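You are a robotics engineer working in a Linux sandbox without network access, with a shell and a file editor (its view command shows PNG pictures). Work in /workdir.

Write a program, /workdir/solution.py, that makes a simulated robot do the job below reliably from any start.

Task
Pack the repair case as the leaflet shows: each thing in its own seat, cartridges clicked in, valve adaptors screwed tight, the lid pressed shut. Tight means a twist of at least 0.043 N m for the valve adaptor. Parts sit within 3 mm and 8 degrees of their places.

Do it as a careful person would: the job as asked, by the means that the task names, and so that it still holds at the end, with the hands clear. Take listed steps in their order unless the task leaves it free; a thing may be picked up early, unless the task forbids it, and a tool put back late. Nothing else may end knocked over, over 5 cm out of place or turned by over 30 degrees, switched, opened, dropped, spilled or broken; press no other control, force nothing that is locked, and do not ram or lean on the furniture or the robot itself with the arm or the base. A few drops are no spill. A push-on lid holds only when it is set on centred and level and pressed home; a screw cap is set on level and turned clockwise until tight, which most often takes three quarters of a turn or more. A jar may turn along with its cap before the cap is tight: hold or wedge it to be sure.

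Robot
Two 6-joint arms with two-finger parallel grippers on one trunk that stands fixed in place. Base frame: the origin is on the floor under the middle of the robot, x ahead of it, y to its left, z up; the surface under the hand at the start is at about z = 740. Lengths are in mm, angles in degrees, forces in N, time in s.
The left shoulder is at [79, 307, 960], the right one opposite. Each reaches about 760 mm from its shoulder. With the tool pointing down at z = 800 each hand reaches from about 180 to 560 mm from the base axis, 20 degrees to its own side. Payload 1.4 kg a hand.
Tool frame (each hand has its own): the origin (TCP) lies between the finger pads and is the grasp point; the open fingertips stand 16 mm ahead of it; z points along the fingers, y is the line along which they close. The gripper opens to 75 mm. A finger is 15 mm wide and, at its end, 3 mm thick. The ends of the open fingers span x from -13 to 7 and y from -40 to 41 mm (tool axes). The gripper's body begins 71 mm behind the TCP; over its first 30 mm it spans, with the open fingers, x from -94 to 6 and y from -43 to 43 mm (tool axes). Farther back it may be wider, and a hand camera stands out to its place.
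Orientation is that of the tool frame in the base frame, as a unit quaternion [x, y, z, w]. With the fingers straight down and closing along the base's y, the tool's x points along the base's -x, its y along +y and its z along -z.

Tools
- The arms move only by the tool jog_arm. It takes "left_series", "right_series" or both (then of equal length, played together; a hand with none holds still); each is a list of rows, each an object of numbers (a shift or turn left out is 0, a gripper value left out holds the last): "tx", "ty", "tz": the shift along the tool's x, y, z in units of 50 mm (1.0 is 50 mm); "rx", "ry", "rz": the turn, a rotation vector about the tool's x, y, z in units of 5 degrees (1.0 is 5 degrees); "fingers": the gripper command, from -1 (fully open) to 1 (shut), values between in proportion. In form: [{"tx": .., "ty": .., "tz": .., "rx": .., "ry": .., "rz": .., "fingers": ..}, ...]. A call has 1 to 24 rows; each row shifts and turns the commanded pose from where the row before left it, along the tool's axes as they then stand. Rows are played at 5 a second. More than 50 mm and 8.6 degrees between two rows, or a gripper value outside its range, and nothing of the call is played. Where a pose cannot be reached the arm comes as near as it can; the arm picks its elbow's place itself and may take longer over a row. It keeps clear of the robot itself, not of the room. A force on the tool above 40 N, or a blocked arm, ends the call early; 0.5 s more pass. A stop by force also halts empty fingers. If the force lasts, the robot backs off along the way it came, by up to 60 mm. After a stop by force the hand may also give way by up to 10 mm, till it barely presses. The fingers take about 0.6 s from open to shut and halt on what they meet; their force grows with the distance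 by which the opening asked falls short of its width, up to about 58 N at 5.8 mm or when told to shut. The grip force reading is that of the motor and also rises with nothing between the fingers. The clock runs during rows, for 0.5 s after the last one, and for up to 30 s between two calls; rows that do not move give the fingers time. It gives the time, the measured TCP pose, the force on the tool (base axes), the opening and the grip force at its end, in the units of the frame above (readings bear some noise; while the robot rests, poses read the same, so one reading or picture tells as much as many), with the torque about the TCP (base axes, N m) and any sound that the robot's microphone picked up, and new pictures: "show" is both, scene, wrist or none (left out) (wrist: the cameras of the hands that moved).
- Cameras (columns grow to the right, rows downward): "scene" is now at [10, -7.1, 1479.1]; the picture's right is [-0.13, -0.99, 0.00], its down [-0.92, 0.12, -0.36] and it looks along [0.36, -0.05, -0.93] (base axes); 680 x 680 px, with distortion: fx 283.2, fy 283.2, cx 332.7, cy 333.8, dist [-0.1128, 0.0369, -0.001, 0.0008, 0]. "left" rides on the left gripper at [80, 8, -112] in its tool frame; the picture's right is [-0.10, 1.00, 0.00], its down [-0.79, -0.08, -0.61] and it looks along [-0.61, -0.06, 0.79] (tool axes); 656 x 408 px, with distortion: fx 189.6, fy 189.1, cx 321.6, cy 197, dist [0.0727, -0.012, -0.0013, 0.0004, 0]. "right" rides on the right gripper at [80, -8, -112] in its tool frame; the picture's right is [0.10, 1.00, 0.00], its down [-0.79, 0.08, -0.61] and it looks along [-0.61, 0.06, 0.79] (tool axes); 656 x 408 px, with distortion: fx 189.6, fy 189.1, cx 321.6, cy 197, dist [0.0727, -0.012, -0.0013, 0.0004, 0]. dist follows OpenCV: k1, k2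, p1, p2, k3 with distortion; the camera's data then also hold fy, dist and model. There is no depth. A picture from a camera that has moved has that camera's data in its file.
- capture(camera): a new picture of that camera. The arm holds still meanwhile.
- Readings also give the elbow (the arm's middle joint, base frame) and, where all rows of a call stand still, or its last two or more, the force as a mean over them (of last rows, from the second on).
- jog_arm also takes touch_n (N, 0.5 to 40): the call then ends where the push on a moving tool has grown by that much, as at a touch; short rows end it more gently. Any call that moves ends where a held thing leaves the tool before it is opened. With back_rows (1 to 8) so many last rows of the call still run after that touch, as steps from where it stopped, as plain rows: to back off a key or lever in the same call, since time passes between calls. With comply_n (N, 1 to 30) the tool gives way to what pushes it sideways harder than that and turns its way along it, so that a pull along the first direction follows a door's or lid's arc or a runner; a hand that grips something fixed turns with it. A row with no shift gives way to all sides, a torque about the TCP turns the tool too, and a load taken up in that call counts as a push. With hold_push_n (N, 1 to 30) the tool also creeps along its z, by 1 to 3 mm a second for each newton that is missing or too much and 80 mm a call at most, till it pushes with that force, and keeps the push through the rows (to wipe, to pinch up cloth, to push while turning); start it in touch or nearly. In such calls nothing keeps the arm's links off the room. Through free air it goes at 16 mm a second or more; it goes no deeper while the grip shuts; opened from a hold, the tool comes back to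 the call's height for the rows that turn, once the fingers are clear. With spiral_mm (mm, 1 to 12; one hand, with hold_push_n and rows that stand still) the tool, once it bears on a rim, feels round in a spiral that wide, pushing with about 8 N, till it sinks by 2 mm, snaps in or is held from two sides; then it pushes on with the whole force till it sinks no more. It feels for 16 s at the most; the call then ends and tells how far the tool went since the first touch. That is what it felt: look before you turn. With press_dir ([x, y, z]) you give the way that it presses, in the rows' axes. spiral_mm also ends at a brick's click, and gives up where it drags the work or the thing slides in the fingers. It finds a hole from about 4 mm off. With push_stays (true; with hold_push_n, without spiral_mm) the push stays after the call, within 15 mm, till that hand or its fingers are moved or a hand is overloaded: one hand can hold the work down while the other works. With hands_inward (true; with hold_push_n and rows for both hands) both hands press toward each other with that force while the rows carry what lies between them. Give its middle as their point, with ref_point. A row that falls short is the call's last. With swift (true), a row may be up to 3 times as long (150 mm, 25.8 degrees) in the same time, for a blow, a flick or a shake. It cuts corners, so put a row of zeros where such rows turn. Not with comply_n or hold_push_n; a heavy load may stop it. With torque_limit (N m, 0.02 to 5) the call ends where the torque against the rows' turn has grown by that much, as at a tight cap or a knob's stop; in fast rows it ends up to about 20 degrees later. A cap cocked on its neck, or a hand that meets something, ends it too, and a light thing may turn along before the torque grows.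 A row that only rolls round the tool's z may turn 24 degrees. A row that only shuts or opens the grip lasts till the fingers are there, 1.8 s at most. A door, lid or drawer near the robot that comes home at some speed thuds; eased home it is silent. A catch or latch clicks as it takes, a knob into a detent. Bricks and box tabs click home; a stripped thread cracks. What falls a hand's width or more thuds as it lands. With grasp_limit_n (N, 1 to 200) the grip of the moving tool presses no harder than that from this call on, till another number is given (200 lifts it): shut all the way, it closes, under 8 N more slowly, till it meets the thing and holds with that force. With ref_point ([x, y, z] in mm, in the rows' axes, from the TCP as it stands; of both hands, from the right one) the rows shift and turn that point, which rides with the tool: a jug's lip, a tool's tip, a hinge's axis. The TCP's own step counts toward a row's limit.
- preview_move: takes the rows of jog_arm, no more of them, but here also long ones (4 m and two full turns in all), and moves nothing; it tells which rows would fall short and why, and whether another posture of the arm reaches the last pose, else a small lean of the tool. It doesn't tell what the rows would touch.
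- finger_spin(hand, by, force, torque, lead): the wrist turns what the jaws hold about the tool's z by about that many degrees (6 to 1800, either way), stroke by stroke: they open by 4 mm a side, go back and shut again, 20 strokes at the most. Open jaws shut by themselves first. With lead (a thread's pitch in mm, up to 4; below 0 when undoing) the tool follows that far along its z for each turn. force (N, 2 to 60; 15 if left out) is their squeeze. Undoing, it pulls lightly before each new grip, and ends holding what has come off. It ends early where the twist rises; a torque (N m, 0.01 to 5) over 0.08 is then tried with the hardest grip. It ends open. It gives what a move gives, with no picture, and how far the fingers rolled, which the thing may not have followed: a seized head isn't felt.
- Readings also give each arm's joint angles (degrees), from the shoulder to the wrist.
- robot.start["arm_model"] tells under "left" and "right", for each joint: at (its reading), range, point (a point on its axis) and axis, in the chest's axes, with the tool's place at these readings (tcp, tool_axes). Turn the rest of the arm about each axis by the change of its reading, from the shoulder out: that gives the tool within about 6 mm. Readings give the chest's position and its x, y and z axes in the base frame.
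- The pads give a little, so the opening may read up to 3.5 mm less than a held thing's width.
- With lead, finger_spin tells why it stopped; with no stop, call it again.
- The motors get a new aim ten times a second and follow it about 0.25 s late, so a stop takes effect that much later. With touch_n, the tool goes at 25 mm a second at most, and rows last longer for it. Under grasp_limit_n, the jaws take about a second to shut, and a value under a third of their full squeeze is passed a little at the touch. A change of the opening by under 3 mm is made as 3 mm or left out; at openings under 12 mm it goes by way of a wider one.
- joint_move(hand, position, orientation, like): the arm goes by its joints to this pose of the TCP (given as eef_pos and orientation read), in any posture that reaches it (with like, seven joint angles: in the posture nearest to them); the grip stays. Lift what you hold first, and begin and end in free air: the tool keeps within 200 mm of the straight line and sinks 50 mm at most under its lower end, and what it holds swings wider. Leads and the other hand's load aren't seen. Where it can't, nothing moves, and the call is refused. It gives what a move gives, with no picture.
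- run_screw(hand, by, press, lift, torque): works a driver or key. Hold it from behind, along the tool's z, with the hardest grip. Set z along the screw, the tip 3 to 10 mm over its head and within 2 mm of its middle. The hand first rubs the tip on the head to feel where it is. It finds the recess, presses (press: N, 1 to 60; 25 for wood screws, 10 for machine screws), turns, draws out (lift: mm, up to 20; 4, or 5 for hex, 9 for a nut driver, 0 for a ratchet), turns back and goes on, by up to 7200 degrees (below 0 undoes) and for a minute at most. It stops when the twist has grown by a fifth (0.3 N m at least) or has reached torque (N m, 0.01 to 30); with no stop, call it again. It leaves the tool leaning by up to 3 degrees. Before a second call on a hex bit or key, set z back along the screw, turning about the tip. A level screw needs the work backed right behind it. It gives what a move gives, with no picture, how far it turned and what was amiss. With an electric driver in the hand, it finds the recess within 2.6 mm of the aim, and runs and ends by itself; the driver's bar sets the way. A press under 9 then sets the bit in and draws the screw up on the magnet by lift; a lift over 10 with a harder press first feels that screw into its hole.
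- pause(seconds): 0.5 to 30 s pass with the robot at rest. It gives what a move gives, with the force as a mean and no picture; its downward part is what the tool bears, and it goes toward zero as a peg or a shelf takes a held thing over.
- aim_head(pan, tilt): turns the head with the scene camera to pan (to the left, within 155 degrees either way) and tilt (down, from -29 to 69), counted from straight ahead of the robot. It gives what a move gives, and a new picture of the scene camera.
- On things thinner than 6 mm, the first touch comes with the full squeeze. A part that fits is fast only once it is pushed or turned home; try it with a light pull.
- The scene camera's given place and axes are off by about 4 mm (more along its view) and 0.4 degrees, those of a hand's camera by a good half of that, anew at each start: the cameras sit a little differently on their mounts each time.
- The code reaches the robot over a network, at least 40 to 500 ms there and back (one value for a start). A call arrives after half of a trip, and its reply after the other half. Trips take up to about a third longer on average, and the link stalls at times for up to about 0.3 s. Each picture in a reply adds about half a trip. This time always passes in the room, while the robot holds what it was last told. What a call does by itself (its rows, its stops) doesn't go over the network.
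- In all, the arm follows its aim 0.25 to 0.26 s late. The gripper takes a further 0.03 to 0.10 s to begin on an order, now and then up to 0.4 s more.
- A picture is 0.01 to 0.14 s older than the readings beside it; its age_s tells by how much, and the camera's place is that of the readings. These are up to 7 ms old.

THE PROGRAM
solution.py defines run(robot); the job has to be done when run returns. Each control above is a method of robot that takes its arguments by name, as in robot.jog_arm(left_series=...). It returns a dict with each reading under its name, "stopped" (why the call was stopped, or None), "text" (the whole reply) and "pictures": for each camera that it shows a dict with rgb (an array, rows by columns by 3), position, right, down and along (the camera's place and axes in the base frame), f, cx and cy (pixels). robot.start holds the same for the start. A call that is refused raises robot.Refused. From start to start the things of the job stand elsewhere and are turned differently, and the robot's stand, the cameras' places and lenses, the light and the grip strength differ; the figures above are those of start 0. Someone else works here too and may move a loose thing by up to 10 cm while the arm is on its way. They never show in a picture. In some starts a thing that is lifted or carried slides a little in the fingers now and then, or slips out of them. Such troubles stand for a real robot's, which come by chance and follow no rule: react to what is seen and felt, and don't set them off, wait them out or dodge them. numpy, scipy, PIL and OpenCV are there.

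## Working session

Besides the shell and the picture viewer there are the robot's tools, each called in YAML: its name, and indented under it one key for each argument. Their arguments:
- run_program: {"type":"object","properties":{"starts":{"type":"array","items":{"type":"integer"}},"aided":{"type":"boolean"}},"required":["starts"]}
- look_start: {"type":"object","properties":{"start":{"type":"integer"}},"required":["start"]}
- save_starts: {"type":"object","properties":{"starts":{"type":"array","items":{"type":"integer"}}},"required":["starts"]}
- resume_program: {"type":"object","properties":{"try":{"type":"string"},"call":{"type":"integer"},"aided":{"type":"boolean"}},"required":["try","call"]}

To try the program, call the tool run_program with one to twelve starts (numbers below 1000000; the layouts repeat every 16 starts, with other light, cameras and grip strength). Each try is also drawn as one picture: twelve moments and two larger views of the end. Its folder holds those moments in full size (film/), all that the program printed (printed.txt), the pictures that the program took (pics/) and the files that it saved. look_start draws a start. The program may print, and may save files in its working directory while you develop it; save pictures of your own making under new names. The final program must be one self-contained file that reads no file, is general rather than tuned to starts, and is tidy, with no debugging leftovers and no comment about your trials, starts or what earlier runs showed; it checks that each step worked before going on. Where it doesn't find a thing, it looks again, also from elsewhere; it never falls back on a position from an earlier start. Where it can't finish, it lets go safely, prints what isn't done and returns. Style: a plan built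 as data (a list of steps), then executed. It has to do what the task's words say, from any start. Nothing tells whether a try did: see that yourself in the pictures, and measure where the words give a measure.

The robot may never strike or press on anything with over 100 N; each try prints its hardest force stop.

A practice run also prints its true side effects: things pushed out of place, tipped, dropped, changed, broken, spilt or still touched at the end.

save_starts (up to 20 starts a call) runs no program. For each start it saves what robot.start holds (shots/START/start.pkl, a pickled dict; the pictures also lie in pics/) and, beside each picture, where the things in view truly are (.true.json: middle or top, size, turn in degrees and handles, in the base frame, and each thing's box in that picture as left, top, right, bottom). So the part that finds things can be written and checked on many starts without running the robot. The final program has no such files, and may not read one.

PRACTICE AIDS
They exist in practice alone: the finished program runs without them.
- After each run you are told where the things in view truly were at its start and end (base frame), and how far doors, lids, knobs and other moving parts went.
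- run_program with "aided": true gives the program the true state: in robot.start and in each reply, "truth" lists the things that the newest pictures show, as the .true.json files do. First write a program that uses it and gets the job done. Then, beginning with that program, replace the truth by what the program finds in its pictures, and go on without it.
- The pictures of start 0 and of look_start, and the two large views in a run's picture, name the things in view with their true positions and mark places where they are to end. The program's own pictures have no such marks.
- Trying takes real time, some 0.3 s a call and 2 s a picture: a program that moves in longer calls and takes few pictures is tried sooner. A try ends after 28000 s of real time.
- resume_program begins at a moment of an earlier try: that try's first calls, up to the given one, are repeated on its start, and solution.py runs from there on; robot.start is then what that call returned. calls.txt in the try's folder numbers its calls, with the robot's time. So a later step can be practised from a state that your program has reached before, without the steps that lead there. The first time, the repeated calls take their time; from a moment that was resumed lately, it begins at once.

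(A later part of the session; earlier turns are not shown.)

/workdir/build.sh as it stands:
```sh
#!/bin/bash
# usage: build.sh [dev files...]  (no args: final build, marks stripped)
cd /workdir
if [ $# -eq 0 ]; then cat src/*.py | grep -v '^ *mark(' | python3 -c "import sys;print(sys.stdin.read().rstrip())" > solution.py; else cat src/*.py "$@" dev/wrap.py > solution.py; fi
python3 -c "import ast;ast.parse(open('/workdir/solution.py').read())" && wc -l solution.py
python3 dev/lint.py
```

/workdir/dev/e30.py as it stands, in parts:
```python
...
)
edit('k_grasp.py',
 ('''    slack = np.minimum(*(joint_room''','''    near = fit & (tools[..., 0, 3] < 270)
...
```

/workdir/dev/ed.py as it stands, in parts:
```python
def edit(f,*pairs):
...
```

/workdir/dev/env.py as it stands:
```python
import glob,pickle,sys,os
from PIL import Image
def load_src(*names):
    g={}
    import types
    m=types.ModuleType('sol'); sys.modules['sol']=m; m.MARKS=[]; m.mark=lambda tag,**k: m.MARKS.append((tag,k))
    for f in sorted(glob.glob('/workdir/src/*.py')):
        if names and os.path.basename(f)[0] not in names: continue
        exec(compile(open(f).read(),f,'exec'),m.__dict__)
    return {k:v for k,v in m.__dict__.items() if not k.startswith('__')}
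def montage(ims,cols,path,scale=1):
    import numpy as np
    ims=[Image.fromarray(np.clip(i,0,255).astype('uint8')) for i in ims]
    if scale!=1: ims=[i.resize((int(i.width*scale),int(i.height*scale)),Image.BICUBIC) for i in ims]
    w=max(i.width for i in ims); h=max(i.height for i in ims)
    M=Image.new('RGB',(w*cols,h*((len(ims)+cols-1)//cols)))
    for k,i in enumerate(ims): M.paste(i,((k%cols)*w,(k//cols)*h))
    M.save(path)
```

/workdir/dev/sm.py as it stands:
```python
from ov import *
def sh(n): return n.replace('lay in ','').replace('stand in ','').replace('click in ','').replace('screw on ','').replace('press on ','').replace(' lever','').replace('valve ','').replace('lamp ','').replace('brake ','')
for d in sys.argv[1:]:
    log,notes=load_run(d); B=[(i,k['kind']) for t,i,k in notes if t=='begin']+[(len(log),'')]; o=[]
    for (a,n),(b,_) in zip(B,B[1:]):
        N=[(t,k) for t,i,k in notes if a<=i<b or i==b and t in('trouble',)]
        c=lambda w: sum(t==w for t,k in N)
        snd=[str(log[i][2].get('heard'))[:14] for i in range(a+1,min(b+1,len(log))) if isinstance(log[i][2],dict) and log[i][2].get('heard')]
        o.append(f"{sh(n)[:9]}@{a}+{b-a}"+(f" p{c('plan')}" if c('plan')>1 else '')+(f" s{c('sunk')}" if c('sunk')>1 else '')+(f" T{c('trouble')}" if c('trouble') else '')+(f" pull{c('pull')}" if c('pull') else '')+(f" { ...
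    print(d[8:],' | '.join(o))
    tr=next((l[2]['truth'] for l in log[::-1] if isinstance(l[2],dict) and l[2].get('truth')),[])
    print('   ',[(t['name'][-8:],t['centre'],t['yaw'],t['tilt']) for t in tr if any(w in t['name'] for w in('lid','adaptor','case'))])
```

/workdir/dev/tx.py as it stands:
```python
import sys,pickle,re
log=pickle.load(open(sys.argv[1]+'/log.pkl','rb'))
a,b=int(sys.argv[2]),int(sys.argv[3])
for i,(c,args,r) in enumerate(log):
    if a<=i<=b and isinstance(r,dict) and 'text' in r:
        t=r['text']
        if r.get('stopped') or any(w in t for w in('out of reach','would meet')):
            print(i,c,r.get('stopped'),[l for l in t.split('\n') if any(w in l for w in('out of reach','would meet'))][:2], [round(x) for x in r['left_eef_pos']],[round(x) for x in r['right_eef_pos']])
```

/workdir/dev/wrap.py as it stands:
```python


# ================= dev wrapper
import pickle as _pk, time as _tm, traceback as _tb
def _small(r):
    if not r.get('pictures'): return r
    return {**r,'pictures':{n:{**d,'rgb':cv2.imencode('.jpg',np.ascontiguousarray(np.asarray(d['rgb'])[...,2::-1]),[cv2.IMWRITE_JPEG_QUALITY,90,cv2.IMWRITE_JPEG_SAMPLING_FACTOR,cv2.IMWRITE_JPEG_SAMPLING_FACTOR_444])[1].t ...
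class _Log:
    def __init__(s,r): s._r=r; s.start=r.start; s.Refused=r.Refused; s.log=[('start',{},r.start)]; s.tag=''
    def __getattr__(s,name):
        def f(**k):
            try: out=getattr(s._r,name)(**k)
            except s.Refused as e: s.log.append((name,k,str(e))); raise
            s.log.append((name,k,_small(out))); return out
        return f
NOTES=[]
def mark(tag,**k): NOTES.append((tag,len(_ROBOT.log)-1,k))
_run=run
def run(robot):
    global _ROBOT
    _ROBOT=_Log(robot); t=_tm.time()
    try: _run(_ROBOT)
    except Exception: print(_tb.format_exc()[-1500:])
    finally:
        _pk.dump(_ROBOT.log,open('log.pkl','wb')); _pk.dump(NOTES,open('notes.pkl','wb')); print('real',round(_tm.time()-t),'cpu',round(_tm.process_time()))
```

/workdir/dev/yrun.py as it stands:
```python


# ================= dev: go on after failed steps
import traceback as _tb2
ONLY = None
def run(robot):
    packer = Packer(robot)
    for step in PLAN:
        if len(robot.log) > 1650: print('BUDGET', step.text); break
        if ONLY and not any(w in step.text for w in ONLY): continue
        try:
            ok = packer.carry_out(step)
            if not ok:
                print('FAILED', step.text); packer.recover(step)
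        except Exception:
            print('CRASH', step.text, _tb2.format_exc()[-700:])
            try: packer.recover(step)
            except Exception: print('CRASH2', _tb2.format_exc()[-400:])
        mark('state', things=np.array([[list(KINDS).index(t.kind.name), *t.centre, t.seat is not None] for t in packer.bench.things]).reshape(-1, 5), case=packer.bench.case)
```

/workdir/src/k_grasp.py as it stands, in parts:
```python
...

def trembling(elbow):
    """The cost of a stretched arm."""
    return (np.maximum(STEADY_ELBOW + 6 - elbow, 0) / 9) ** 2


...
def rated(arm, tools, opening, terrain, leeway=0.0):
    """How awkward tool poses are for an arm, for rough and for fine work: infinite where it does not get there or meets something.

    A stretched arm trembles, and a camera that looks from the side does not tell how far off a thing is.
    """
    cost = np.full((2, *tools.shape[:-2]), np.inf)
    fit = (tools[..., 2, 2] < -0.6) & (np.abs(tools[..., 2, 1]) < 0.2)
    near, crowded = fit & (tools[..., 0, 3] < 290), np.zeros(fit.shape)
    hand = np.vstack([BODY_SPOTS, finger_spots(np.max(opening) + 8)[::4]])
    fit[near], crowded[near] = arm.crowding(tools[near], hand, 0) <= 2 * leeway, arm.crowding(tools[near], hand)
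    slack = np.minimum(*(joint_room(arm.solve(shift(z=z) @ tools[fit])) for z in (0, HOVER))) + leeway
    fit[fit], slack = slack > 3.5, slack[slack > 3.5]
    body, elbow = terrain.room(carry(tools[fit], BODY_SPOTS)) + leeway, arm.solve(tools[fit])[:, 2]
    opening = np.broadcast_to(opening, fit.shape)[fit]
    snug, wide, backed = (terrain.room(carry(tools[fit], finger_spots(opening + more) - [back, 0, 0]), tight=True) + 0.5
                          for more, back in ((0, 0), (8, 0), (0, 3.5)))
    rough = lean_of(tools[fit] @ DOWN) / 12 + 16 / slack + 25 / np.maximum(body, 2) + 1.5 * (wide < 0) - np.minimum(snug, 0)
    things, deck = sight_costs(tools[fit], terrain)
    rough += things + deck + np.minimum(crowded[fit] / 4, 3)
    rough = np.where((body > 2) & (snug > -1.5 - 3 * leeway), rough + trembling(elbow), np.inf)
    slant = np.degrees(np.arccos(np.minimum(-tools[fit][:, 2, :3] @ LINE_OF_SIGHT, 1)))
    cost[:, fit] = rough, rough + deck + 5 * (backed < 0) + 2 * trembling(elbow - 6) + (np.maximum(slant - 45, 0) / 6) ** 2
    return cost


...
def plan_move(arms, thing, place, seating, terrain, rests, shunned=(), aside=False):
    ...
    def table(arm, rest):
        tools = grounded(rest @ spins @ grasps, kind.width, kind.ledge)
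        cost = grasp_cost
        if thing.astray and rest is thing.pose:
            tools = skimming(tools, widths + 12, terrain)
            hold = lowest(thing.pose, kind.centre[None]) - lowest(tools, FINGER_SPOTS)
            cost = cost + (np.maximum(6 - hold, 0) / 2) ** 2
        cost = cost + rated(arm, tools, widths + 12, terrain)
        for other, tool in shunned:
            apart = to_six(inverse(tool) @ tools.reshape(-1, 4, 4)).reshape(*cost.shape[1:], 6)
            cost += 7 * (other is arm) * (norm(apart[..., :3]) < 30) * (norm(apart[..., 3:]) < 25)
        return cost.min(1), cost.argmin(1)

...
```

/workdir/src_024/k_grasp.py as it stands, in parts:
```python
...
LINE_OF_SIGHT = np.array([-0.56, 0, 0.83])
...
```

```bash
cd /workdir/dev; python3 - <<'E'
from ed import edit
edit('k_grasp.py',
('''def trembling(elbow):''','''def slant_of(tools):
    """How far the line of sight from the hand's camera to its fingertips is from straight down."""
    return np.degrees(np.arccos(np.minimum(-tools[..., 2, :3] @ LINE_OF_SIGHT, 1)))


def trembling(elbow):'''),
('''    slant = np.degrees(np.arccos(np.minimum(-tools[fit][:, 2, :3] @ LINE_OF_SIGHT, 1)))
    cost[:, fit] = rough, rough + deck + 5 * (backed < 0) + 2 * trembling(elbow - 6) + (np.maximum(slant - 45, 0) / 6) ** 2
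''','''    sideways = (np.maximum(slant_of(tools[fit]) - 45, 0) / 6) ** 2
    cost[:, fit] = rough, rough + deck + sideways + 5 * (backed < 0) + 2 * trembling(elbow - 6)
'''),
('''        cost = grasp_cost
        if thing.astray''','''        cost = grasp_cost + (rest is thing.pose) * np.maximum(slant_of(tools) - 62, 0) ** 2 / (2 * kind.span)
        if thing.astray'''))
E
cd ..; cat src/b_mesh.py src/c_kin.py src/f_case.py src/j_calibrate.py
```

```text
# ---------------------------------------------------------------- shapes

class Mesh:
    """Small four-cornered faces, each with its outward normal and its colour."""

    def __init__(self, quads, normals, colours):
        self.quads = np.asarray(quads, float).reshape(-1, 4, 3)
        self.normals = np.asarray(normals, float).reshape(-1, 3)
        self.colours = np.broadcast_to(np.asarray(colours, float), self.normals.shape)

    def moved(self, frame):
        return Mesh(carry(frame, self.quads), self.normals @ frame[:3, :3].T, self.colours)

    def only(self, kept):
        return Mesh(self.quads[kept], self.normals[kept], self.colours[kept])

    def polished(self, gain):
        """The same with its bare metal brighter or darker."""
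        metal = (np.ptp(self.colours, axis=1) < 6) & (self.colours.min(1) > 90)
        return Mesh(self.quads, self.normals, self.colours * np.where(metal, gain, 1)[:, None])

    def corners(self):
        return self.quads.reshape(-1, 3)


def joined(meshes):
    return Mesh(*(np.concatenate([getattr(mesh, name) for mesh in meshes])
                  for name in ("quads", "normals", "colours")))


def sheet(corners, behind, colour, step):
    """A four-cornered face that looks away from a point behind it, cut into small ones."""
    a, b, c, d = np.asarray(corners, float)
    u = np.linspace(0, 1, 2 + int(max(norm(b - a), norm(c - d)) / step))[:, None, None]
    v = np.linspace(0, 1, 2 + int(max(norm(d - a), norm(c - b)) / step))[None, :, None]
    net = (a + (b - a) * u) * (1 - v) + (d + (c - d) * u) * v
    quads = np.stack([net[:-1, :-1], net[1:, :-1], net[1:, 1:], net[:-1, 1:]], 2).reshape(-1, 4, 3)
    normal = np.cross(c - a, d - b)
    normal *= np.sign(normal @ (a - behind)) / norm(normal)
    return Mesh(quads, np.tile(normal, (len(quads), 1)), colour)


def loft(sections, colour, step=6.0):
    """A body through rectangles, each given as (z, least x, most x, least y, most y)."""
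    rings = np.array([[(x0, y0, z), (x1, y0, z), (x1, y1, z), (x0, y1, z)] for z, x0, x1, y0, y1 in sections], float)
    faces = [sheet(rings[0], rings[1].mean(0), colour, step), sheet(rings[-1], rings[-2].mean(0), colour, step)]
    for (low, high), i in itertools.product(zip(rings, rings[1:]), range(4)):
        faces.append(sheet([low[i - 1], low[i], high[i], high[i - 1]], (low + high).mean(0) / 2, colour, step))
    return joined(faces)


def box(xs, ys, zs, colour, step=6.0):
    return loft([(z, *xs, *ys) for z in zs], colour, step)


def lathe(outline, sides=20, step=5.0):
    """A body turned about z. The outline runs outward, up and inward as (radius, height, colour)."""
    angles = np.linspace(0, 2 * np.pi, sides + 1)
    spokes = np.stack([np.cos(angles), np.sin(angles), 0 * angles], 1)
    middles = (spokes[1:] + spokes[:-1]) / 2
    rings = []
    for (r0, z0, _), (r1, z1, colour) in zip(outline, outline[1:]):
        length = math.hypot(r1 - r0, z1 - z0)
        normals = (middles * (z1 - z0) + [0, 0, r0 - r1]) / length
        cuts = np.linspace((r0, z0), (r1, z1), 1 + math.ceil(length / step))
        for (ra, za), (rb, zb) in zip(cuts, cuts[1:]):
            a, b = spokes * ra + [0, 0, za], spokes * rb + [0, 0, zb]
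            rings.append(Mesh(np.stack([a[:-1], a[1:], b[1:], b[:-1]], 1), normals, colour))
    return joined(rings)


def tube(inner, outer, zs, colour):
    low, high = zs
    outline = [(outer, low), (outer, high), (inner, high)] + [(inner, low)] * (inner > 0)
    return lathe([(r, z, colour) for r, z in outline], sides=max(14, int(outer * 1.6)))


def fence(half_x, half_y, thick, zs, colour):
    """Four walls round a rectangle."""
    x, y = half_x + thick, half_y + thick
    return joined([box((-x, x), (half_y, y), zs, colour), box((-x, x), (-y, -half_y), zs, colour),
                   box((half_x, x), (-half_y, half_y), zs, colour), box((-x, -half_x), (-half_y, half_y), zs, colour)])


# ---------------------------------------------------------------- the arms' build

SIGNS = {"left": -1, "right": 1}
JOINT_RANGE = np.array([[-148, -88, 16, -88, 2, -118], [173, 118, 175, 88, 178, 118]], float)
UPPER_ARM, FOREARM, WRIST_LINK = 264.0, (-60.0, 0.0, 245.0), 74.0
TCP_FROM_WRIST = np.array([44.0, 0.0, 166.3])
DOWN = turn_y(180)


def arm_base(side):
    return np.array([60.0, -300.0 * SIGNS[side], 960.0])


def elbow_pose(side, joints):
    turned = pose(arm_base(side)) @ turn_z(SIGNS[side] * joints[..., 0])
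    return turned @ shift(20) @ turn_y(joints[..., 1]) @ shift(z=UPPER_ARM)


def tool_pose(side, joints):
    sign = SIGNS[side]
    wrist = elbow_pose(side, joints) @ turn_y(joints[..., 2]) @ pose(FOREARM) @ turn_y(joints[..., 3])
    hand = shift(z=WRIST_LINK) @ turn_x(sign * (joints[..., 4] - 90)) @ turn_z(sign * joints[..., 5])
    return wrist @ hand @ pose(TCP_FROM_WRIST)


def joints_for(side, tool, least_elbow=0.0):
    """The joint angles for tool poses. Those that are too far off for the least bend of the elbow are drawn in."""
    sign = SIGNS[side]
    x, y, z = np.moveaxis((tool @ pose(-TCP_FROM_WRIST))[..., :3, 3] - arm_base(side), -1, 0)
    heading = angle_of(y, x)
    seen = turn_z(-heading) @ tool
    pitch = angle_of(seen[..., 0, 2], seen[..., 2, 2]) % 360
    swing = -np.degrees(np.arcsin(np.clip(seen[..., 1, 2], -1, 1)))
    roll = yaw_of(turn_x(-swing) @ turn_y(-pitch) @ seen)
    out = np.hypot(x, y) - 20 - WRIST_LINK * np.sin(np.radians(pitch))
    up = z - WRIST_LINK * np.cos(np.radians(pitch))
    forearm = norm(FOREARM)
    bend = np.arccos(np.clip((out ** 2 + up ** 2 - UPPER_ARM ** 2 - forearm ** 2) / (2 * UPPER_ARM * forearm), -1, 1))
    bend = np.maximum(bend, np.radians(least_elbow + angle_of(FOREARM[0], FOREARM[2])))
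    shoulder = angle_of(out, up) - angle_of(forearm * np.sin(bend), UPPER_ARM + forearm * np.cos(bend))
    elbow = np.degrees(bend) - angle_of(FOREARM[0], FOREARM[2])
    return np.stack([sign * heading, shoulder, elbow, pitch - shoulder - elbow, 90 + sign * swing, sign * roll], -1)


def joint_room(joints):
    """How far the nearest joint is from an end of its range."""
    return np.minimum(joints - JOINT_RANGE[0], JOINT_RANGE[1] - joints).min(-1)


def leverage(side, joints, point=(0, 0, 0)):
    """How a point of the tool shifts, and how the tool turns, for a degree of each joint: a 6 x 6 matrix."""
    here, nudged = (tool_pose(side, angles) @ pose(point) for angles in (joints, joints + 0.01 * np.eye(6)))
    return np.hstack([nudged[:, :3, 3] - here[:3, 3], to_six(nudged @ inverse(here))[:, 3:]]).T / 0.01


def read_joints(side, reply):
    """The joint readings, with their rounding undone by the places of the tool and the elbow."""
    def places(angles):
        return np.concatenate([tool_pose(side, angles)[..., :3, 3], elbow_pose(side, angles)[..., :3, 3]], -1)

    joints = np.delete(np.array(reply[side + "_joint angles"], float), 2)
    slope = (places(joints + 0.01 * np.eye(6)) - places(joints)).T / 0.01
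    miss = np.concatenate([reply[side + "_eef_pos"], reply[side + "_elbow"]]) - places(joints)
    weighted = slope.T * [100, 100, 100, 9, 9, 0]
    return joints + np.linalg.solve(weighted @ slope + 800 * np.eye(6), weighted @ miss)


# ---------------------------------------------------------------- the case

CASE_HALF = (144.0, 87.0)
FLOOR, WALL_TOP, WALL_THICK = 6.0, 14.4, 2.8
CASE_GREY, BLACK = (130, 130, 130), (42, 42, 42)
LEVER_SEATS = [(-75.9, -1.9), (-75.9, 29.1), (-75.9, 60.0)]
CLIP_XS, CLIP_YS = (24.1, 60.1), (57.3, 19.2)
PAD_SEATS = [(36.1, -49.9), (62.0, -49.9)]
CELL_SEATS = [(117.8, 63.9), (117.8, 37.0)]
STUDS = [(120.6, 7.7), (120.6, -22.9)]
TAPE_SEAT, TIN_SEAT, KEY_SEAT = (-107.8, -50.8), (-51.9, -50.9), (-1.85, -53.8)
HEAD_SEAT, GLUE_SEAT, CHALK_SEAT = (91.9, -20.9), (93.0, -59.9), (123.9, -61.9)


def case_mesh():
    def ring(place, inner, top, thick=2.6):
        return tube(inner, inner + thick, (FLOOR, top), CASE_GREY).moved(shift(*place))

    half_x, half_y = (half - WALL_THICK for half in CASE_HALF)
    wall = fence(half_x, half_y, WALL_THICK, (1.5, WALL_TOP), CASE_GREY)
    inner = (np.abs(wall.quads[..., :2]).max(1) < [half_x + 0.1, half_y + 0.1]).all(1)
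    wall.quads[inner, :, 2] = np.maximum(wall.quads[inner, :, 2], FLOOR)
    clip = joined([box((-3.6, 3.6), ys, (FLOOR, top), BLACK)
                   for ys, top in (((-12.15, 12.15), 7.6), ((12.15, 14.05), 21.6), ((-14.05, -12.15), 21.6))])
    parts = [wall, ring(TAPE_SEAT, 0, 15.6, 10.9), ring(TIN_SEAT, 19.6, 10.5), ring(KEY_SEAT, 0, 19.8, 3.7),
             ring(HEAD_SEAT, 9.7, 13.1), ring(GLUE_SEAT, 10.6, 13.0)]
    parts += [fence(52.7, 8.7, 2.55, (FLOOR, 10.1), CASE_GREY).moved(shift(*seat)) for seat in LEVER_SEATS]
    parts += [fence(6.25, 21.85, 2.55, (FLOOR, 10.5), CASE_GREY).moved(shift(*seat)) for seat in PAD_SEATS]
    parts += [clip.moved(shift(x, y)) for x in CLIP_XS for y in CLIP_YS]
    parts += [ring(seat, 6.75, 15.0) for seat in (*CELL_SEATS, CHALK_SEAT)]
    parts += [ring(seat, 0, 8.5, 5.5) for seat in STUDS]
    parts += [tube(0, 2.35, (8.5, 17.5), (165, 165, 165)).moved(shift(*seat)) for seat in STUDS]
    mesh = joined(parts)
    return mesh.only(mesh.normals[:, 2] > -0.5)


def stamp(heights, mesh, corner, scale=1, base=0.0):
    """Raise a map of heights to the top of a mesh. Rows run along y and columns along x."""
    tops = mesh.quads[..., 2].max(1) - base
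    faces = np.flatnonzero(mesh.normals[:, 2] > 0.05)
    layer = np.zeros_like(heights)
    for face in faces[np.argsort(tops[faces])]:
        outline = np.rint((mesh.quads[face, :, :2] - corner) * scale * 16).astype(np.int32)
        cv2.fillConvexPoly(layer, outline, float(tops[face]), cv2.LINE_8, 4)
    np.maximum(heights, layer, out=heights)


def case_painter(mesh):
    """A function that paints the case on the bench, with its floor darker near the ribs."""
    corner, heights = np.array([-160, -100]), np.zeros((800, 1280), np.float32)
    stamp(heights, mesh, corner, 4, FLOOR)
    shade = np.exp(-0.35 * cv2.GaussianBlur(np.minimum(heights / 4, 1), (0, 0), 12)
                   - 0.55 * cv2.GaussianBlur(np.minimum(heights / 12, 1), (0, 0), 17))
    sight_lines = {}

    def paint(picture, view, margin):
        drawing = draw(picture, mesh.moved(view), margin)
        if drawing is None:
            return None
        lens = picture.matrix.tobytes()
        if lens not in sight_lines:
            sight_lines[lens] = picture.rays(picture.grid()).reshape(picture.rgb.shape).astype(np.float32)
        eye = inverse(view).astype(np.float32)
        rays = sight_lines[lens][drawing.window] @ eye[:3, :3].T
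        depth = (FLOOR - eye[2, 3]) / np.minimum(rays[..., 2], -1e-3)
        spots = eye[:2, 3] + rays[..., :2] * depth[..., None]
        inside = (np.abs(spots) < np.subtract(CASE_HALF, 0.5)).all(2)
        floor = sample(shade, (spots - corner) * 4)[..., None] * np.float32(CASE_GREY)
        ground = np.where(inside[..., None], floor, 0.8 * BENCH_COLOUR)
        drawing.colour = (drawing.colour + (1 - drawing.cover[..., None]) * ground).astype(np.float32)
        visible = inside & ~picture.hidden[drawing.window]
        if visible.any():
            drawing.colour *= np.median(picture.rgb[drawing.window][visible] / drawing.colour[visible], 0)
        drawing.depth = np.where((drawing.depth == 0) & inside, depth, drawing.depth).astype(np.float32)
        drawing.cover = np.maximum(drawing.cover, inside).astype(np.float32)
        return drawing
    return paint


CASE_MESH = case_mesh()
CASE_SHELL = box(*((-half - 2, half + 2) for half in CASE_HALF), (0, WALL_TOP), CASE_GREY, 20)
paint_case = case_painter(CASE_MESH)


# ---------------------------------------------------------------- where the hands truly are

def find_mount(arm):
    """Correct the place of the hand's camera by where it sees the open fingers."""
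    picture = arm.look(with_fingers=True)
    picture.hidden[238:] = True
    found = match(picture, painter(fingers_mesh(arm.opening), flat=True), inverse(arm.mount),
                  [4, 4, 4, 0.01, 0.01, 0.01], (2.5, 1.5, 1.0, 0.7))
    return inverse(found.view) if found.score > 0.6 else arm.mount


def viewpoints(arm, target, terrain, count):
    """Tool poses that look at a point from postures as unlike as can be."""
    yaw, tilt, roll, aside, distance = np.array(list(itertools.product(
        range(-135, 136, 15), (-25, -10, 5, 20, 35), (-25, 0, 25), (-22, 0, 22), (240, 300, 380)))).T
    turns = turn_z(yaw) @ turn_y(-tilt) @ turn_x(roll) @ DOWN
    eyes = turns @ arm.mount @ turn_x(10) @ turn_y(aside) @ shift(z=distance)
    tools = pose(target - eyes[:, :3, 3]) @ turns
    joints = arm.solve(tools)
    fit = (joint_room(joints) > 8) & (-eyes[:, 2, 2] > 0.6) & (tools[:, 0, 3] > 260) & (tools[:, 2, 3] < 1020)
    fit[fit] = terrain.room(carry(tools[fit], np.vstack([BODY_SPOTS, finger_spots(FULL_OPENING)]))) > 50
    if not fit.any():
        return []
    tools, joints, cost = tools[fit], joints[fit], (np.abs(aside) + np.abs(roll) + np.abs(distance - 300) / 4)[fit]
    chosen = [np.argmin(cost + np.abs(joints[:, 5]) / 2)]
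    while len(chosen) < count:
        apart = norm((joints[:, None] - joints[chosen]) * [1, 1, 1, 1, 1.3, 0.5]).min(1)
        chosen.append(np.argmax(apart - 0.3 * cost))
    return list(tools[chosen])


def fit_play(arm, sightings):
    """The play of the joints, from views of one thing at nearly one posture, reached from either side."""
    def misses(play):
        places = np.array([arm.tool_at(angles - way * play / 2) @ arm.mount @ view for angles, way, view in sightings])
        apart = to_six(inverse(places[:-1]) @ places[1:]) / [0.15, 0.15, 0.15, 0.04, 0.04, 0.04]
        return np.append(apart, (play - USUAL_PLAY) / (0.8 * USUAL_PLAY + 0.001))

    return np.clip(least_squares(misses, USUAL_PLAY, loss="soft_l1").x, 0, 0.8) * (USUAL_PLAY > 0)


def fit_arms(arms, sightings, mounts, case):
    """Give the arms the offsets, chest and camera mounts with which they see the case where the head sees it."""
    def apply(values):
        chest = shift(z=960) @ from_six(values[:6]) @ shift(z=-960)
        for arm, own in zip(arms, values[6:].reshape(2, 12)):
            arm.chest, arm.frame, arm.offsets, arm.mount = chest, chest, own[:6], mounts[arm] @ from_six(own[6:])

    def misses(scaled):
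        apply(scaled * spread)
        seen = np.array([arm.tool_at(angles + arm.offsets) @ arm.mount @ view for arm, angles, view in sightings])
        return np.concatenate([(to_six(inverse(case) @ seen) / [1.4, 1.4, 1.0, 0.25, 0.25, 0.3]).ravel(), scaled])

    spread = np.array([6, 7, 3, 1, 1, 1.65] + 2 * ([2.0] * 6 + [0.3, 0.3, 1.0, 0.25, 0.25, 0.25]))
    apply(least_squares(misses, np.zeros(len(spread)), loss="soft_l1", f_scale=2.5).x * spread)
```

```bash
cd /workdir/dev; timeout 560 python3 dry.py 1 2 4 10 14 2>&1 | cut -c1-330 | tail -30; cd ..; ./build.sh dev/yrun.py | head -1
```

```text
1 18s n=30 hea:l0> pad:l0> DRAGr0[-69.  22.   0.] PULLgre[761. 143.]l64/52[-80. 102.] gre:l45> gre:r0 yel:l0> yel:r8 blu:l8> blu:l0> blu:r8 car:r8 car:r8 key:l38> key:r8 tin:l0> tin:r8 tap:l0> tap:r8 pad:r0 pad:r45> pad:r0 ada:r30> ada:r0~15 ada:r30> ada:r0~15 cel:l0 cel:l0 hea:r0 cha:l0/62 pot:l8/62 lid:r0
2 27s n=31 tap:l0> hea:l0> DRAGl0[-16.  97. -12.] gre:l30> gre:l0 PULLyel[792. 212.]l64/49[-130.   -7.] yel:l30> yel:l0 blu:l0/59 car:r0> car:r15 car:r38> car:r8 key:l23> key:l0 tin:l0 tap:l0 pad:l0 pad:l0 ada:r37> ada:r0~15 ada:r0> ada:r30> ada:r0~15 cel:l0> cel:r0 PULLcel[819. 334.]l76/34[-130.    0.] cel:l38> cel:r0 hea:l0 ch
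4 46s n=35 cel:l0> cha:l0> hea:l0> blu:l0> tin:l0> key:l0> pad:l8> yel:l8> pad:l30> DRAGr0[-149.  195.    0.] gre:l8 yel:l0 blu:l0 car:r0> car:l23 car:r0> car:l23 key:l0 tin:l0/58 tap:l38> tap:l8/52 pad:l8 pad:l0/61 ada:r0> ada:l38> ada:l0~15 ada:r15> ada:r30> ada:l0~15 cel:l0 cel:l0 hea:l0 cha:l0 PULLpot[794. 317.]l72/52[-130. 
10 20s n=26 hea:r0> ada:r30> DRAGl0[ -9.  -0. -12.] gre:l8> gre:l0 yel:l0 blu:l0/60 car:r8 car:r8> car:r8 key:l0 tin:l0 tap:l15 pad:l0 pad:l30> pad:l0/56 ada:r0~15 ada:r23> ada:r0~15 cel:l0> cel:r0 cel:l30> cel:r0 hea:r0 cha:l0/58 pot:l0 lid:r0
14 22s n=28 tap:r0> car:r0> ada:r0> DRAGr0[-157.  -13.    0.] gre:l37> gre:r8 PULLyel[687. 209.]l40/54[-113.   65.] yel:l0> yel:r8 blu:l0> blu:r8 car:r8 car:r8 !!lay in spoke key: the spoke key does not show!! tin:r8 tap:r0 pad:l0> pad:r0 pad:l15> pad:r0/58 ada:r30> ada:r0~15 ada:r23> ada:r0~15 cel:l0 cel:l0 hea:l0/60 cha:l0/60 
2673 solution.pyException ignored on flushing sys.stdout:
BrokenPipeError: [Errno 32] Broken pipe
```

run_program:
  starts: [37,38,40,41]
  aided: true

```text
start 37: the program ran to its end; ended at 2580 s after 1069 calls; force stops 0; side effects: none; picture: runs/032_start37/film.png
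truly, at the start (base frame, mm): repair case middle [490.0, -100.0, 751.0], turned -90.0 degrees; tyre lever middle [375.0, 189.0, 746.0], turned -134.0 degrees; tyre lever middle [590.0, 406.0, 746.0], turned -98.0 degrees; tyre lever middle [648.0, 231.0, 746.0], turned -42.0 degrees; rim tape middle [543.0, 223.0, 748.0], turned 16.0 degrees; patch tin middle [377.0, 312.0, 749.0], turned -61.0 degrees; round spoke key middle [583.0, 120.0, 746.0], turned -132.0 degrees; brake pad middle [737.0, 235.0, 747.0], turned -1.0 degrees; brake pad middle [478.0, 379.0, 747.0], turned 45.0 degrees; glue pot middle [356.0, -95.0, 755.0], turned -115.0 degrees; marking chalk middle [327.0, 96.0, 755.0], turned -172.0 degrees; inflator head middle [513.0, 111.0, 755.0], turned 108.0 degrees; lamp cell middle [537.0, 301.0, 755.0], turned -58.0 degrees; lamp cell middle [422.0, 257.0, 755.0], turned 159.0 degrees; gas cartridge middle [507.0, -290.0, 751.0], turned 178.0 degrees; gas cartridge middle [390.0, -538.0, 751.0], turned 72.0 degrees
truly, at the end (base frame, mm): repair case middle [436.0, 2.0, 751.0], turned -103.0 degrees; tyre lever middle [512.0, 63.0, 752.0], turned -103.0 degrees; tyre lever middle [481.0, 70.0, 752.0], turned -103.0 degrees; tyre lever middle [451.0, 76.0, 752.0], turned -103.0 degrees; rim tape middle [410.0, 119.0, 754.0], turned 33.0 degrees; patch tin middle [398.0, 65.0, 755.0], turned -90.0 degrees; round spoke key middle [384.0, 16.0, 752.0], turned -115.0 degrees; brake pad middle [373.0, -47.0, 753.0], turned -103.0 degrees; brake pad middle [379.0, -21.0, 753.0], turned 77.0 degrees; glue pot middle [356.0, -75.0, 761.0], turned 160.0 degrees; marking chalk middle [347.0, -105.0, 761.0], turned 174.0 degrees; inflator head middle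 [395.0, -83.0, 761.0], turned 126.0 degrees; lamp cell middle [445.0, -121.0, 761.0], turned 23.0 degrees; lamp cell middle [471.0, -128.0, 761.0], turned -93.0 degrees; gas cartridge middle [445.0, -43.0, 759.0], turned -103.0 degrees; gas cartridge middle [482.0, -52.0, 759.0], turned -103.0 degrees
stand in chalk: the arm was stopped
real 2751 cpu 184

start 38: the program ran to its end; ended at 3601 s after 1581 calls; force stops 0; side effects: none; picture: runs/032_start38/film.png
truly, at the start (base frame, mm): repair case middle [431.0, 4.0, 751.0], turned -1.0 degrees; tyre lever middle [484.0, 332.0, 746.0], turned 29.0 degrees; tyre lever middle [254.0, 373.0, 746.0], turned 83.0 degrees; tyre lever middle [607.0, 386.0, 746.0], turned -10.0 degrees; rim tape middle [388.0, 382.0, 748.0], turned -62.0 degrees; patch tin middle [444.0, 206.0, 749.0], turned 56.0 degrees; round spoke key middle [306.0, 168.0, 746.0], turned 158.0 degrees; brake pad middle [587.0, 273.0, 747.0], turned 35.0 degrees; brake pad middle [318.0, 499.0, 747.0], turned -172.0 degrees; glue pot middle [500.0, 163.0, 755.0], turned 3.0 degrees; marking chalk middle [408.0, 260.0, 755.0], turned 90.0 degrees; inflator head middle [497.0, 498.0, 755.0], turned 126.0 degrees; lamp cell middle [630.0, 445.0, 755.0], turned -111.0 degrees; lamp cell middle [629.0, 74.0, 755.0], turned -161.0 degrees; gas cartridge middle [425.0, -126.0, 751.0], turned -172.0 degrees; gas cartridge middle [339.0, -330.0, 751.0], turned 15.0 degrees
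truly, at the end (base frame, mm): repair case middle [415.0, 174.0, 751.0], turned -4.0 degrees; tyre lever middle [343.0, 239.0, 752.0], turned -3.0 degrees; tyre lever middle [342.0, 209.0, 752.0], turned -4.0 degrees; tyre lever middle [339.0, 177.0, 752.0], turned -4.0 degrees; rim tape middle [304.0, 131.0, 754.0], turned -125.0 degrees; patch tin middle [360.0, 127.0, 755.0], turned -113.0 degrees; round spoke key middle [410.0, 120.0, 752.0], turned 96.0 degrees; brake pad middle [474.0, 121.0, 753.0], turned -4.0 degrees; brake pad middle [448.0, 123.0, 753.0], turned -4.0 degrees; glue pot middle [503.0, 108.0, 761.0], turned 15.0 degrees; marking chalk middle [534.0, 105.0, 761.0], turned -94.0 degrees; inflator head middle [505.0, 147.0, 761.0], turned -102.0 degrees; lamp cell middle [536.0, 230.0, 761.0], turned -159.0 degrees; lamp cell middle [534.0, 203.0, 761.0], turned -15.0 degrees; gas cartridge middle [461.0, 228.0, 759.0], turned -4.0 degrees; gas cartridge middle [458.0, 190.0, 759.0], turned -4.0 degrees
screw on valve adaptor 2: the fingers missed the valve adaptor
real 3739 cpu 261

start 40: the program ran to its end; ended at 3097 s after 1257 calls; force stops 0; side effects: none; picture: runs/032_start40/film.png
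truly, at the start (base frame, mm): repair case middle [436.0, -111.0, 751.0], turned -106.0 degrees; tyre lever middle [492.0, 316.0, 746.0], turned -138.0 degrees; tyre lever middle [335.0, 320.0, 746.0], turned 11.0 degrees; tyre lever middle [640.0, 168.0, 746.0], turned 164.0 degrees; rim tape middle [430.0, 156.0, 748.0], turned 60.0 degrees; patch tin middle [353.0, 125.0, 749.0], turned -40.0 degrees; round spoke key middle [252.0, -97.0, 746.0], turned -152.0 degrees; brake pad middle [533.0, 175.0, 747.0], turned 102.0 degrees; brake pad middle [273.0, 65.0, 747.0], turned -100.0 degrees; glue pot middle [347.0, 219.0, 755.0], turned -1.0 degrees; marking chalk middle [425.0, 259.0, 755.0], turned -156.0 degrees; inflator head middle [272.0, 126.0, 755.0], turned -160.0 degrees; lamp cell middle [326.0, 254.0, 755.0], turned -9.0 degrees; lamp cell middle [483.0, 172.0, 755.0], turned -120.0 degrees; gas cartridge middle [366.0, -354.0, 751.0], turned -104.0 degrees; gas cartridge middle [260.0, -501.0, 751.0], turned 141.0 degrees
truly, at the end (base frame, mm): repair case middle [362.0, -65.0, 751.0], turned -119.0 degrees; tyre lever middle [452.0, -29.0, 752.0], turned -119.0 degrees; tyre lever middle [424.0, -13.0, 752.0], turned -119.0 degrees; tyre lever middle [397.0, 2.0, 752.0], turned -119.0 degrees; rim tape middle [370.0, 54.0, 754.0], turned -164.0 degrees; patch tin middle [343.0, 6.0, 755.0], turned 67.0 degrees; round spoke key middle [316.0, -38.0, 752.0], turned -61.0 degrees; brake pad middle [289.0, -95.0, 753.0], turned 61.0 degrees; brake pad middle [301.0, -72.0, 753.0], turned -120.0 degrees; glue pot middle [264.0, -117.0, 761.0], turned 106.0 degrees; marking chalk middle [414.0, 251.0, 755.0], turned -153.0 degrees; inflator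 head middle [299.0, -135.0, 761.0], turned 141.0 degrees; lamp cell middle [360.0, -200.0, 761.0], turned -68.0 degrees; lamp cell middle [337.0, -187.0, 761.0], turned -89.0 degrees; gas cartridge middle [392.0, -130.0, 759.0], turned -119.0 degrees; gas cartridge middle [359.0, -111.0, 759.0], turned -119.0 degrees
lay in patch tin: the fingers missed the patch tin
stand in chalk: the arm was stopped
stand in chalk: the arm was stopped
stand in chalk: the arm was stopped
stand in chalk: the arm was stopped
stand in chalk: the arm was stopped
stand in chalk: the arm was stopped
FAILED stand in chalk
press on lid: the lid has left the fingers
real 3136 cpu 201

start 41: the program ran to its end; ended at 3157 s after 1122 calls; force stops 0; side effects: none; picture: runs/032_start41/film.png
truly, at the start (base frame, mm): repair case middle [462.0, -219.0, 751.0], turned -89.0 degrees; tyre lever middle [551.0, 191.0, 746.0], turned 68.0 degrees; tyre lever middle [418.0, 320.0, 746.0], turned 19.0 degrees; tyre lever middle [697.0, 137.0, 746.0], turned 59.0 degrees; rim tape middle [523.0, 6.0, 748.0], turned -37.0 degrees; patch tin middle [322.0, 1.0, 749.0], turned -166.0 degrees; round spoke key middle [308.0, -211.0, 746.0], turned -148.0 degrees; brake pad middle [627.0, 82.0, 747.0], turned -173.0 degrees; brake pad middle [452.0, -1.0, 747.0], turned -11.0 degrees; glue pot middle [293.0, 102.0, 755.0], turned 119.0 degrees; marking chalk middle [558.0, -48.0, 755.0], turned -163.0 degrees; inflator head middle [404.0, 109.0, 755.0], turned -115.0 degrees; lamp cell middle [354.0, 271.0, 755.0], turned -52.0 degrees; lamp cell middle [382.0, 52.0, 755.0], turned 169.0 degrees; gas cartridge middle [283.0, -543.0, 751.0], turned 85.0 degrees; gas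 cartridge middle [380.0, -511.0, 751.0], turned -85.0 degrees
truly, at the end (base frame, mm): repair case middle [465.0, -217.0, 751.0], turned -87.0 degrees; tyre lever middle [521.0, -139.0, 752.0], turned -87.0 degrees; tyre lever middle [490.0, -140.0, 752.0], turned -88.0 degrees; tyre lever middle [459.0, -141.0, 752.0], turned -88.0 degrees; rim tape middle [409.0, -111.0, 754.0], turned -50.0 degrees; patch tin middle [411.0, -168.0, 755.0], turned 150.0 degrees; round spoke key middle [410.0, -218.0, 752.0], turned -145.0 degrees; brake pad middle [417.0, -282.0, 753.0], turned 93.0 degrees; brake pad middle [416.0, -255.0, 753.0], turned -88.0 degrees; glue pot middle [409.0, -313.0, 761.0], turned 46.0 degrees; marking chalk middle [408.0, -344.0, 761.0], turned 155.0 degrees; inflator head middle [448.0, -310.0, 761.0], turned -23.0 degrees; lamp cell middle [507.0, -333.0, 761.0], turned 115.0 degrees; lamp cell middle [534.0, -332.0, 761.0], turned -54.0 degrees; gas cartridge middle [524.0, -257.0, 759.0], turned -87.0 degrees; gas cartridge middle [486.0, -259.0, 759.0], turned -87.0 degrees
lay in green lever: the green lever is not where it was
real 3089 cpu 268
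```

```bash
cd /workdir/dev; python3 sm.py ../runs/032* | fold -w 220; for r in ../runs/032*; do echo $r; python3 tx.py $r 0 2000 | grep -v "torque grew" | cut -c1-250; done
```

```text
032_start37 look roun@0+53 | bring the@53+99 p6 | green@152+48 p2 | yellow@200+47 p2 | blue@247+29 | cartridge@276+29 ['snap'] | cartridge@305+30 ['snap'] | spoke key@335+31 | patch tin@366+28 | rim tape@394+32 | pad 1@4
26+30 | pad 2@456+51 p2 | adaptor 1@507+142 | adaptor 2@649+159 p2 | cell 1@808+50 p2 | cell 2@858+48 p2 | inflator @906+35 | chalk@941+49 p2 T1 | glue pot@990+22 | lid@1012+54 p2 ['snap'] | stand cle@1066+4
    [('air case', [436.0, 2.0, 751.0], -103.0, 0)]
032_start38 look roun@0+58 | bring the@58+104 p6 | green@162+33 | yellow@195+34 | blue@229+34 | cartridge@263+43 p2 ['snap'] | cartridge@306+48 p3 ['snap'] | spoke key@354+32 | patch tin@386+28 | rim tape@414+24 | pad 1@
438+29 | pad 2@467+30 | adaptor 1@497+346 p5 s2 | adaptor 2@843+494 p4 T1 | cell 1@1337+49 p2 | cell 2@1386+52 p2 | inflator @1438+27 | chalk@1465+27 | glue pot@1492+32 | lid@1524+55 p2 ['snap'] | stand cle@1579+3
    [('air case', [415.0, 174.0, 751.0], -4.0, 0)]
032_start40 look roun@0+51 | bring the@51+66 p3 | green@117+60 p2 s2 | yellow@177+29 | blue@206+33 | cartridge@239+60 s2 ['snap'] | cartridge@299+28 ['snap'] | spoke key@327+31 | patch tin@358+46 p2 T1 | rim tape@404+27 
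| pad 1@431+37 | pad 2@468+34 | adaptor 1@502+163 p2 | adaptor 2@665+162 p2 | cell 1@827+43 p2 | cell 2@870+50 p2 | inflator @920+29 | chalk@949+204 p6 T6 | glue pot@1153+30 | lid@1183+72 p2 s2 T1 ['snap'] | stand cle@12
55+3
    [('air case', [362.0, -65.0, 751.0], -119.0, 0)]
032_start41 look roun@0+85 | bring the@85+0 | green@85+125 p3 T1 pull4 | yellow@210+50 p2 | blue@260+49 p2 | cartridge@309+30 ['snap'] | cartridge@339+30 ['snap'] | spoke key@369+25 | patch tin@394+28 p2 | rim tape@422+3
0 | pad 1@452+46 s2 | pad 2@498+52 p2 | adaptor 1@550+151 p2 | adaptor 2@701+171 p3 | cell 1@872+31 | cell 2@903+52 p2 | inflator @955+43 p2 | chalk@998+44 p2 | glue pot@1042+26 | lid@1068+51 p2 ['snap'] | stand cle@1119
+4
    [('air case', [465.0, -217.0, 751.0], -87.0, 0)]
../runs/032_start37
../runs/032_start38
../runs/032_start40
977 jog_arm None ["left hand out of reach, approached as far as the arm can: row 10 (row 10: the arm would meet the robot's body; short by 7.0 mm and 1.0 degrees)"] [244, -152, 777] [170, -516, 1015]
1010 jog_arm None ["left hand out of reach, approached as far as the arm can: row 10 (row 10: the arm would meet the robot's body; short by 8.0 mm and 1.0 degrees)"] [246, -151, 778] [170, -516, 1014]
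1039 jog_arm None ["left hand out of reach, approached as far as the arm can: row 10 (row 10: the arm would meet the robot's body; short by 10.0 mm and 1.0 degrees)"] [244, -152, 778] [170, -516, 1014]
1072 jog_arm None ["left hand out of reach, approached as far as the arm can: row 10 (row 10: the arm would meet the robot's body; short by 10.0 mm and 1.0 degrees)"] [244, -151, 779] [170, -516, 1014]
1110 jog_arm None ["left hand out of reach, approached as far as the arm can: row 10 (row 10: the arm would meet the robot's body; short by 9.0 mm and 1.0 degrees)"] [244, -152, 776] [170, -516, 1014]
1141 jog_arm None ["left hand out of reach, approached as far as the arm can: row 10 (row 10: the arm would meet the robot's body; short by 9.0 mm and 1.0 degrees)"] [246, -152, 778] [170, -516, 1014]
1200 jog_arm stopped in row 9 (right hand): the held thing left the tool; the commanded pose is now the measured one [] [164, 522, 1014] [502, -421, 837]
../runs/032_start41
```

```bash
cd /workdir/dev; python3 show.py ../runs/032_start40 chalk lid "patch tin" | fold -w 220 | head -40
```

```text
begin358 kind=lay in patch tin | plan358 kind=patch tin cost=1.4 side=left direct tilt=.0 | thing364 0.76 [-.4 -.5 -2.1 -.0 .0 -.0] | touch367 rise=-13.8 elbow=111 lean=1.8 finely | thing368 0.75 [.0 -7.5 -15.4 -.0 .0 -.
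0] | shut373 opening=.0 off=-.9 .3 tips=5.9 | trouble374 why=the fingers missed the patch tin | follow379 score=.8 change=3.0 .9 -.0 -.0 .0 .2 | plan379 kind=patch tin cost=1.4 side=left direct tilt=.0 | thing382 0.80 [1
.4 -1.1 -5.3 -.0 .0 .0] | touch385 rise=2.2 elbow=107 lean=.5 finely | thing386 0.79 [.9 -1.0 -2.6 -.0 -.0 -.0] | shut391 opening=37 off=-.7 .2 tips=6.0 | again394 likeness=None | load394 0.71 [-.1 -.3 -.0 -.0 .0 -.0] | 
held396 0.62 | over396 gap=14.6 change=.0 2.2 .0 -.2 .6 .0 lean=.0 | held401 0.50 | sunk401 elbow=91 lean=.3 gaps=-5.7 -5.5 off=-.1 .4 -1.1 .3 .1 .1 | packed404 score=.7 off=-.1 1.2 .4 | 
begin949 kind=stand in chalk | plan949 kind=chalk cost=1.9 side=left direct tilt=.0 | thing952 0.86 [-.3 -1.9 -1.1 -.0 .0 .0] | touch955 rise=-.4 elbow=104 lean=.2 finely | thing956 0.87 [.0 -.9 -2.0 -.0 .0 .0] | shut958
 opening=10.7 off=-.2 .1 tips=11.6 | again961 likeness=None | load961 0.58 [-.1 -.1 -.0 -.0 .0 .0] | held964 0.53 | over964 gap=13.4 change=.0 1.6 .0 2.9 1.1 .0 lean=.7 | held971 0.54 | over971 gap=8.9 change=.0 1.1 .0 1
.4 .3 .0 lean=.1 | held974 0.58 | over974 gap=9.0 change=.0 1.1 .0 .3 -.3 .0 lean=.2 | trouble977 why=the arm was stopped | follow989 score=.8 change=-.3 -1.5 -.0 .0 .0 -.0 | plan989 kind=chalk cost=1.9 side=left direct 
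tilt=.0 | thing992 0.89 [-.8 1.8 -3.7 .0 .0 -.0] | touch995 rise=2.7 elbow=105 lean=.5 finely | thing996 0.84 [1.0 -.2 -1.8 .0 .0 -.0] | shut998 opening=10.7 off=.5 .2 tips=11.9 | again1001 likeness=None | load1001 0.56 
[-.3 -.2 -.0 .0 -.0 -.0] | held1004 0.62 | over1004 gap=11.3 change=.0 1.3 .0 -1.2 4.0 .0 lean=1.1 | held1009 0.69 | over1009 gap=10.9 change=.0 1.4 .0 -.3 .0 .0 lean=1.0 | trouble1010 why=the arm was stopped | follow102
2 score=.8 change=-.3 -1.6 .0 .0 .0 -.1 | plan1022 kind=chalk cost=1.9 side=left direct tilt=.0 | thing1025 0.93 [1.0 .1 -2.8 -.0 .0 .0] | touch1028 rise=2.9 elbow=100 lean=.7 finely | thing1029 0.91 [.5 -1.5 -2.0 -.0 .0
 .0] | shut1032 opening=10.7 off=.6 .2 tips=12.6 | again1035 likeness=None | load1035 0.65 [.2 -.2 -.0 -.0 -.0 -.0] | held1038 0.54 | over1038 gap=12.6 change=.0 1.6 .0 .1 .1 .0 lean=.6 | trouble1039 why=the arm was stop
ped | follow1051 score=.8 change=-.9 -1.0 .0 .0 .0 -.1 | plan1051 kind=chalk cost=1.9 side=left direct tilt=.0 | thing1054 0.90 [-1.3 -.1 -2.4 .0 -.0 -.0] | touch1057 rise=3.0 elbow=100 lean=.5 finely | thing1058 0.90 [1
.1 -.4 -1.5 .0 -.0 -.0] | shut1062 opening=11.1 off=.3 -.1 tips=12.9 | again1065 likeness=None | load1065 0.42 [.0 .1 -.0 .0 -.0 -.0] | held1068 0.67 | over1068 gap=13.1 change=.0 1.6 .0 .4 .8 .0 lean=.6 | trouble1072 wh
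y=the arm was stopped | follow1084 score=.8 change=-1.0 -1.2 .0 .0 .0 -.0 | plan1084 kind=chalk cost=1.9 side=left direct tilt=.0 | thing1087 0.92 [-.8 .5 -.3 .0 -.0 -.0] | touch1090 rise=2.9 elbow=98 lean=.6 finely | th
ing1091 0.91 [.3 -.9 -.1 -.0 -.0 .0] | shut1097 opening=11.1 off=-.8 -.3 tips=10.8 | again1100 likeness=None | load1100 0.39 [.4 .0 -.0 -.0 -.0 -.0] | held1103 0.48 | over1103 gap=13.0 change=.0 1.7 .0 -2.2 -.6 .0 lean=.
8 | held1107 0.51 | over1107 gap=13.8 change=.0 1.7 .0 -.4 .2 .0 lean=.8 | trouble1110 why=the arm was stopped | follow1122 score=.8 change=-1.3 -1.5 .0 .0 .0 -.0 | plan1122 kind=chalk cost=2.1 side=left direct tilt=.0 |
 thing1125 0.86 [-2.9 .1 -4.4 .0 .0 -.0] | touch1128 rise=3.0 elbow=113 lean=.7 finely | thing1129 0.75 [-.1 1.1 -2.6 .0 .0 -.0] | shut1131 opening=11.1 off=.8 -.0 tips=12.4 | again1134 likeness=None | load1134 0.50 [-.1
 -.3 -.0 .0 .0 -.0] | held1137 0.61 | over1137 gap=13.9 change=.0 1.6 .0 -.7 2.8 .0 lean=.7 | held1140 0.59 | over1140 gap=12.4 change=.0 1.6 .0 .0 -.1 .0 lean=1.0 | trouble1141 why=the arm was stopped | follow1153 score
=.8 change=-.4 -1.6 -.0 .0 .0 -.1 | 
begin1183 kind=press on lid | plan1183 kind=lid cost=13.6 side=right tilt=23 | thing1188 0.86 [-3.1 .3 -2.3 -.0 -.0 -.1] | touch1191 rise=-2.1 elbow=63 lean=22 | thing1192 0.84 [3.9 1.0 -3.4 -.0 -.0 .2] | shut1197 openin
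g=13.7 off=-.8 .4 tips=35 | trouble1200 why=the lid has left the fingers | follow1206 score=.8 change=-.1 -1.3 .0 .0 .0 -.0 | plan1206 kind=lid cost=4.8 side=right direct tilt=7.5 | thing1209 0.86 [-3.7 -1.3 -3.0 -.0 .0 
1.5] | touch1212 rise=-.4 elbow=56 lean=7.5 finely | thing1213 0.84 [2.6 .8 -2.7 -.0 -.0 .2] | shut1220 opening=13.7 off=-.6 -.2 tips=35 | again1223 likeness=None | load1223 0.77 [1.1 -.1 -.1 -.0 .0 -.2] | case1226 0.54 
[-2.5 2.5 -.5 .3 -.5 -.4] | held1226 0.23/0.23@1 | lid1226 score=87 change=-.5 -1.0 -.0 | over1226 gap=27 change=.0 3.1 .0 -1.7 2.0 -.1 lean=1.0 | stood1229 gaps=-.6 28 past=-2.9 -7.7 corner=-1.0 -1.0 | case1230 0.56 [-.
5 -2.2 -.3 -.2 .2 .4] | held1230 0.19 | lid1230 score=84 change=.1 .2 .0 | sunk1230 elbow=97 lean=9.5 gaps=.5 31 off=3.9 8.5 24 7.6 -1.7 -.5 | case1232 0.53 [-.6 .2 .6 -.2 .2 .1] | held1232 0.23 | lid1232 score=86 change
=.1 .2 .0 | over1232 gap=18.1 change=.0 1.4 .0 4.7 -3.6 -.6 lean=1.0 | case1239 0.57 [.1 .5 -.2 .2 .1 -.3] | held1239 0.20 | lid1239 score=85 change=.1 .3 .0 | over1239 gap=20 change=.0 1.5 .0 2.4 1.5 .4 lean=.9 | stood1
242 gaps=-13.5 15.9 past=-2.8 -5.2 corner=-1.0 -1.0 | slid1243 gaps=-16.5 22 past=-.7 -4.3 | laid1244 gaps=-5.7 13.8 past=-.1 -2.6 | slid1245 gaps=-5.4 22 past=-.5 -.5 | laid1246 gaps=-7.8 -3.5 past=-.6 -.5 | case1247 0.
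54 [.4 .4 -.4 -.2 .4 -.1] | held1247 0.31 | lid1247 score=87 change=-.3 -.4 -.0 | sunk1247 elbow=95 lean=6.3 gaps=-9.4 -2.4 off=-.2 .5 2.5 .5 -1.1 .2 | 
```

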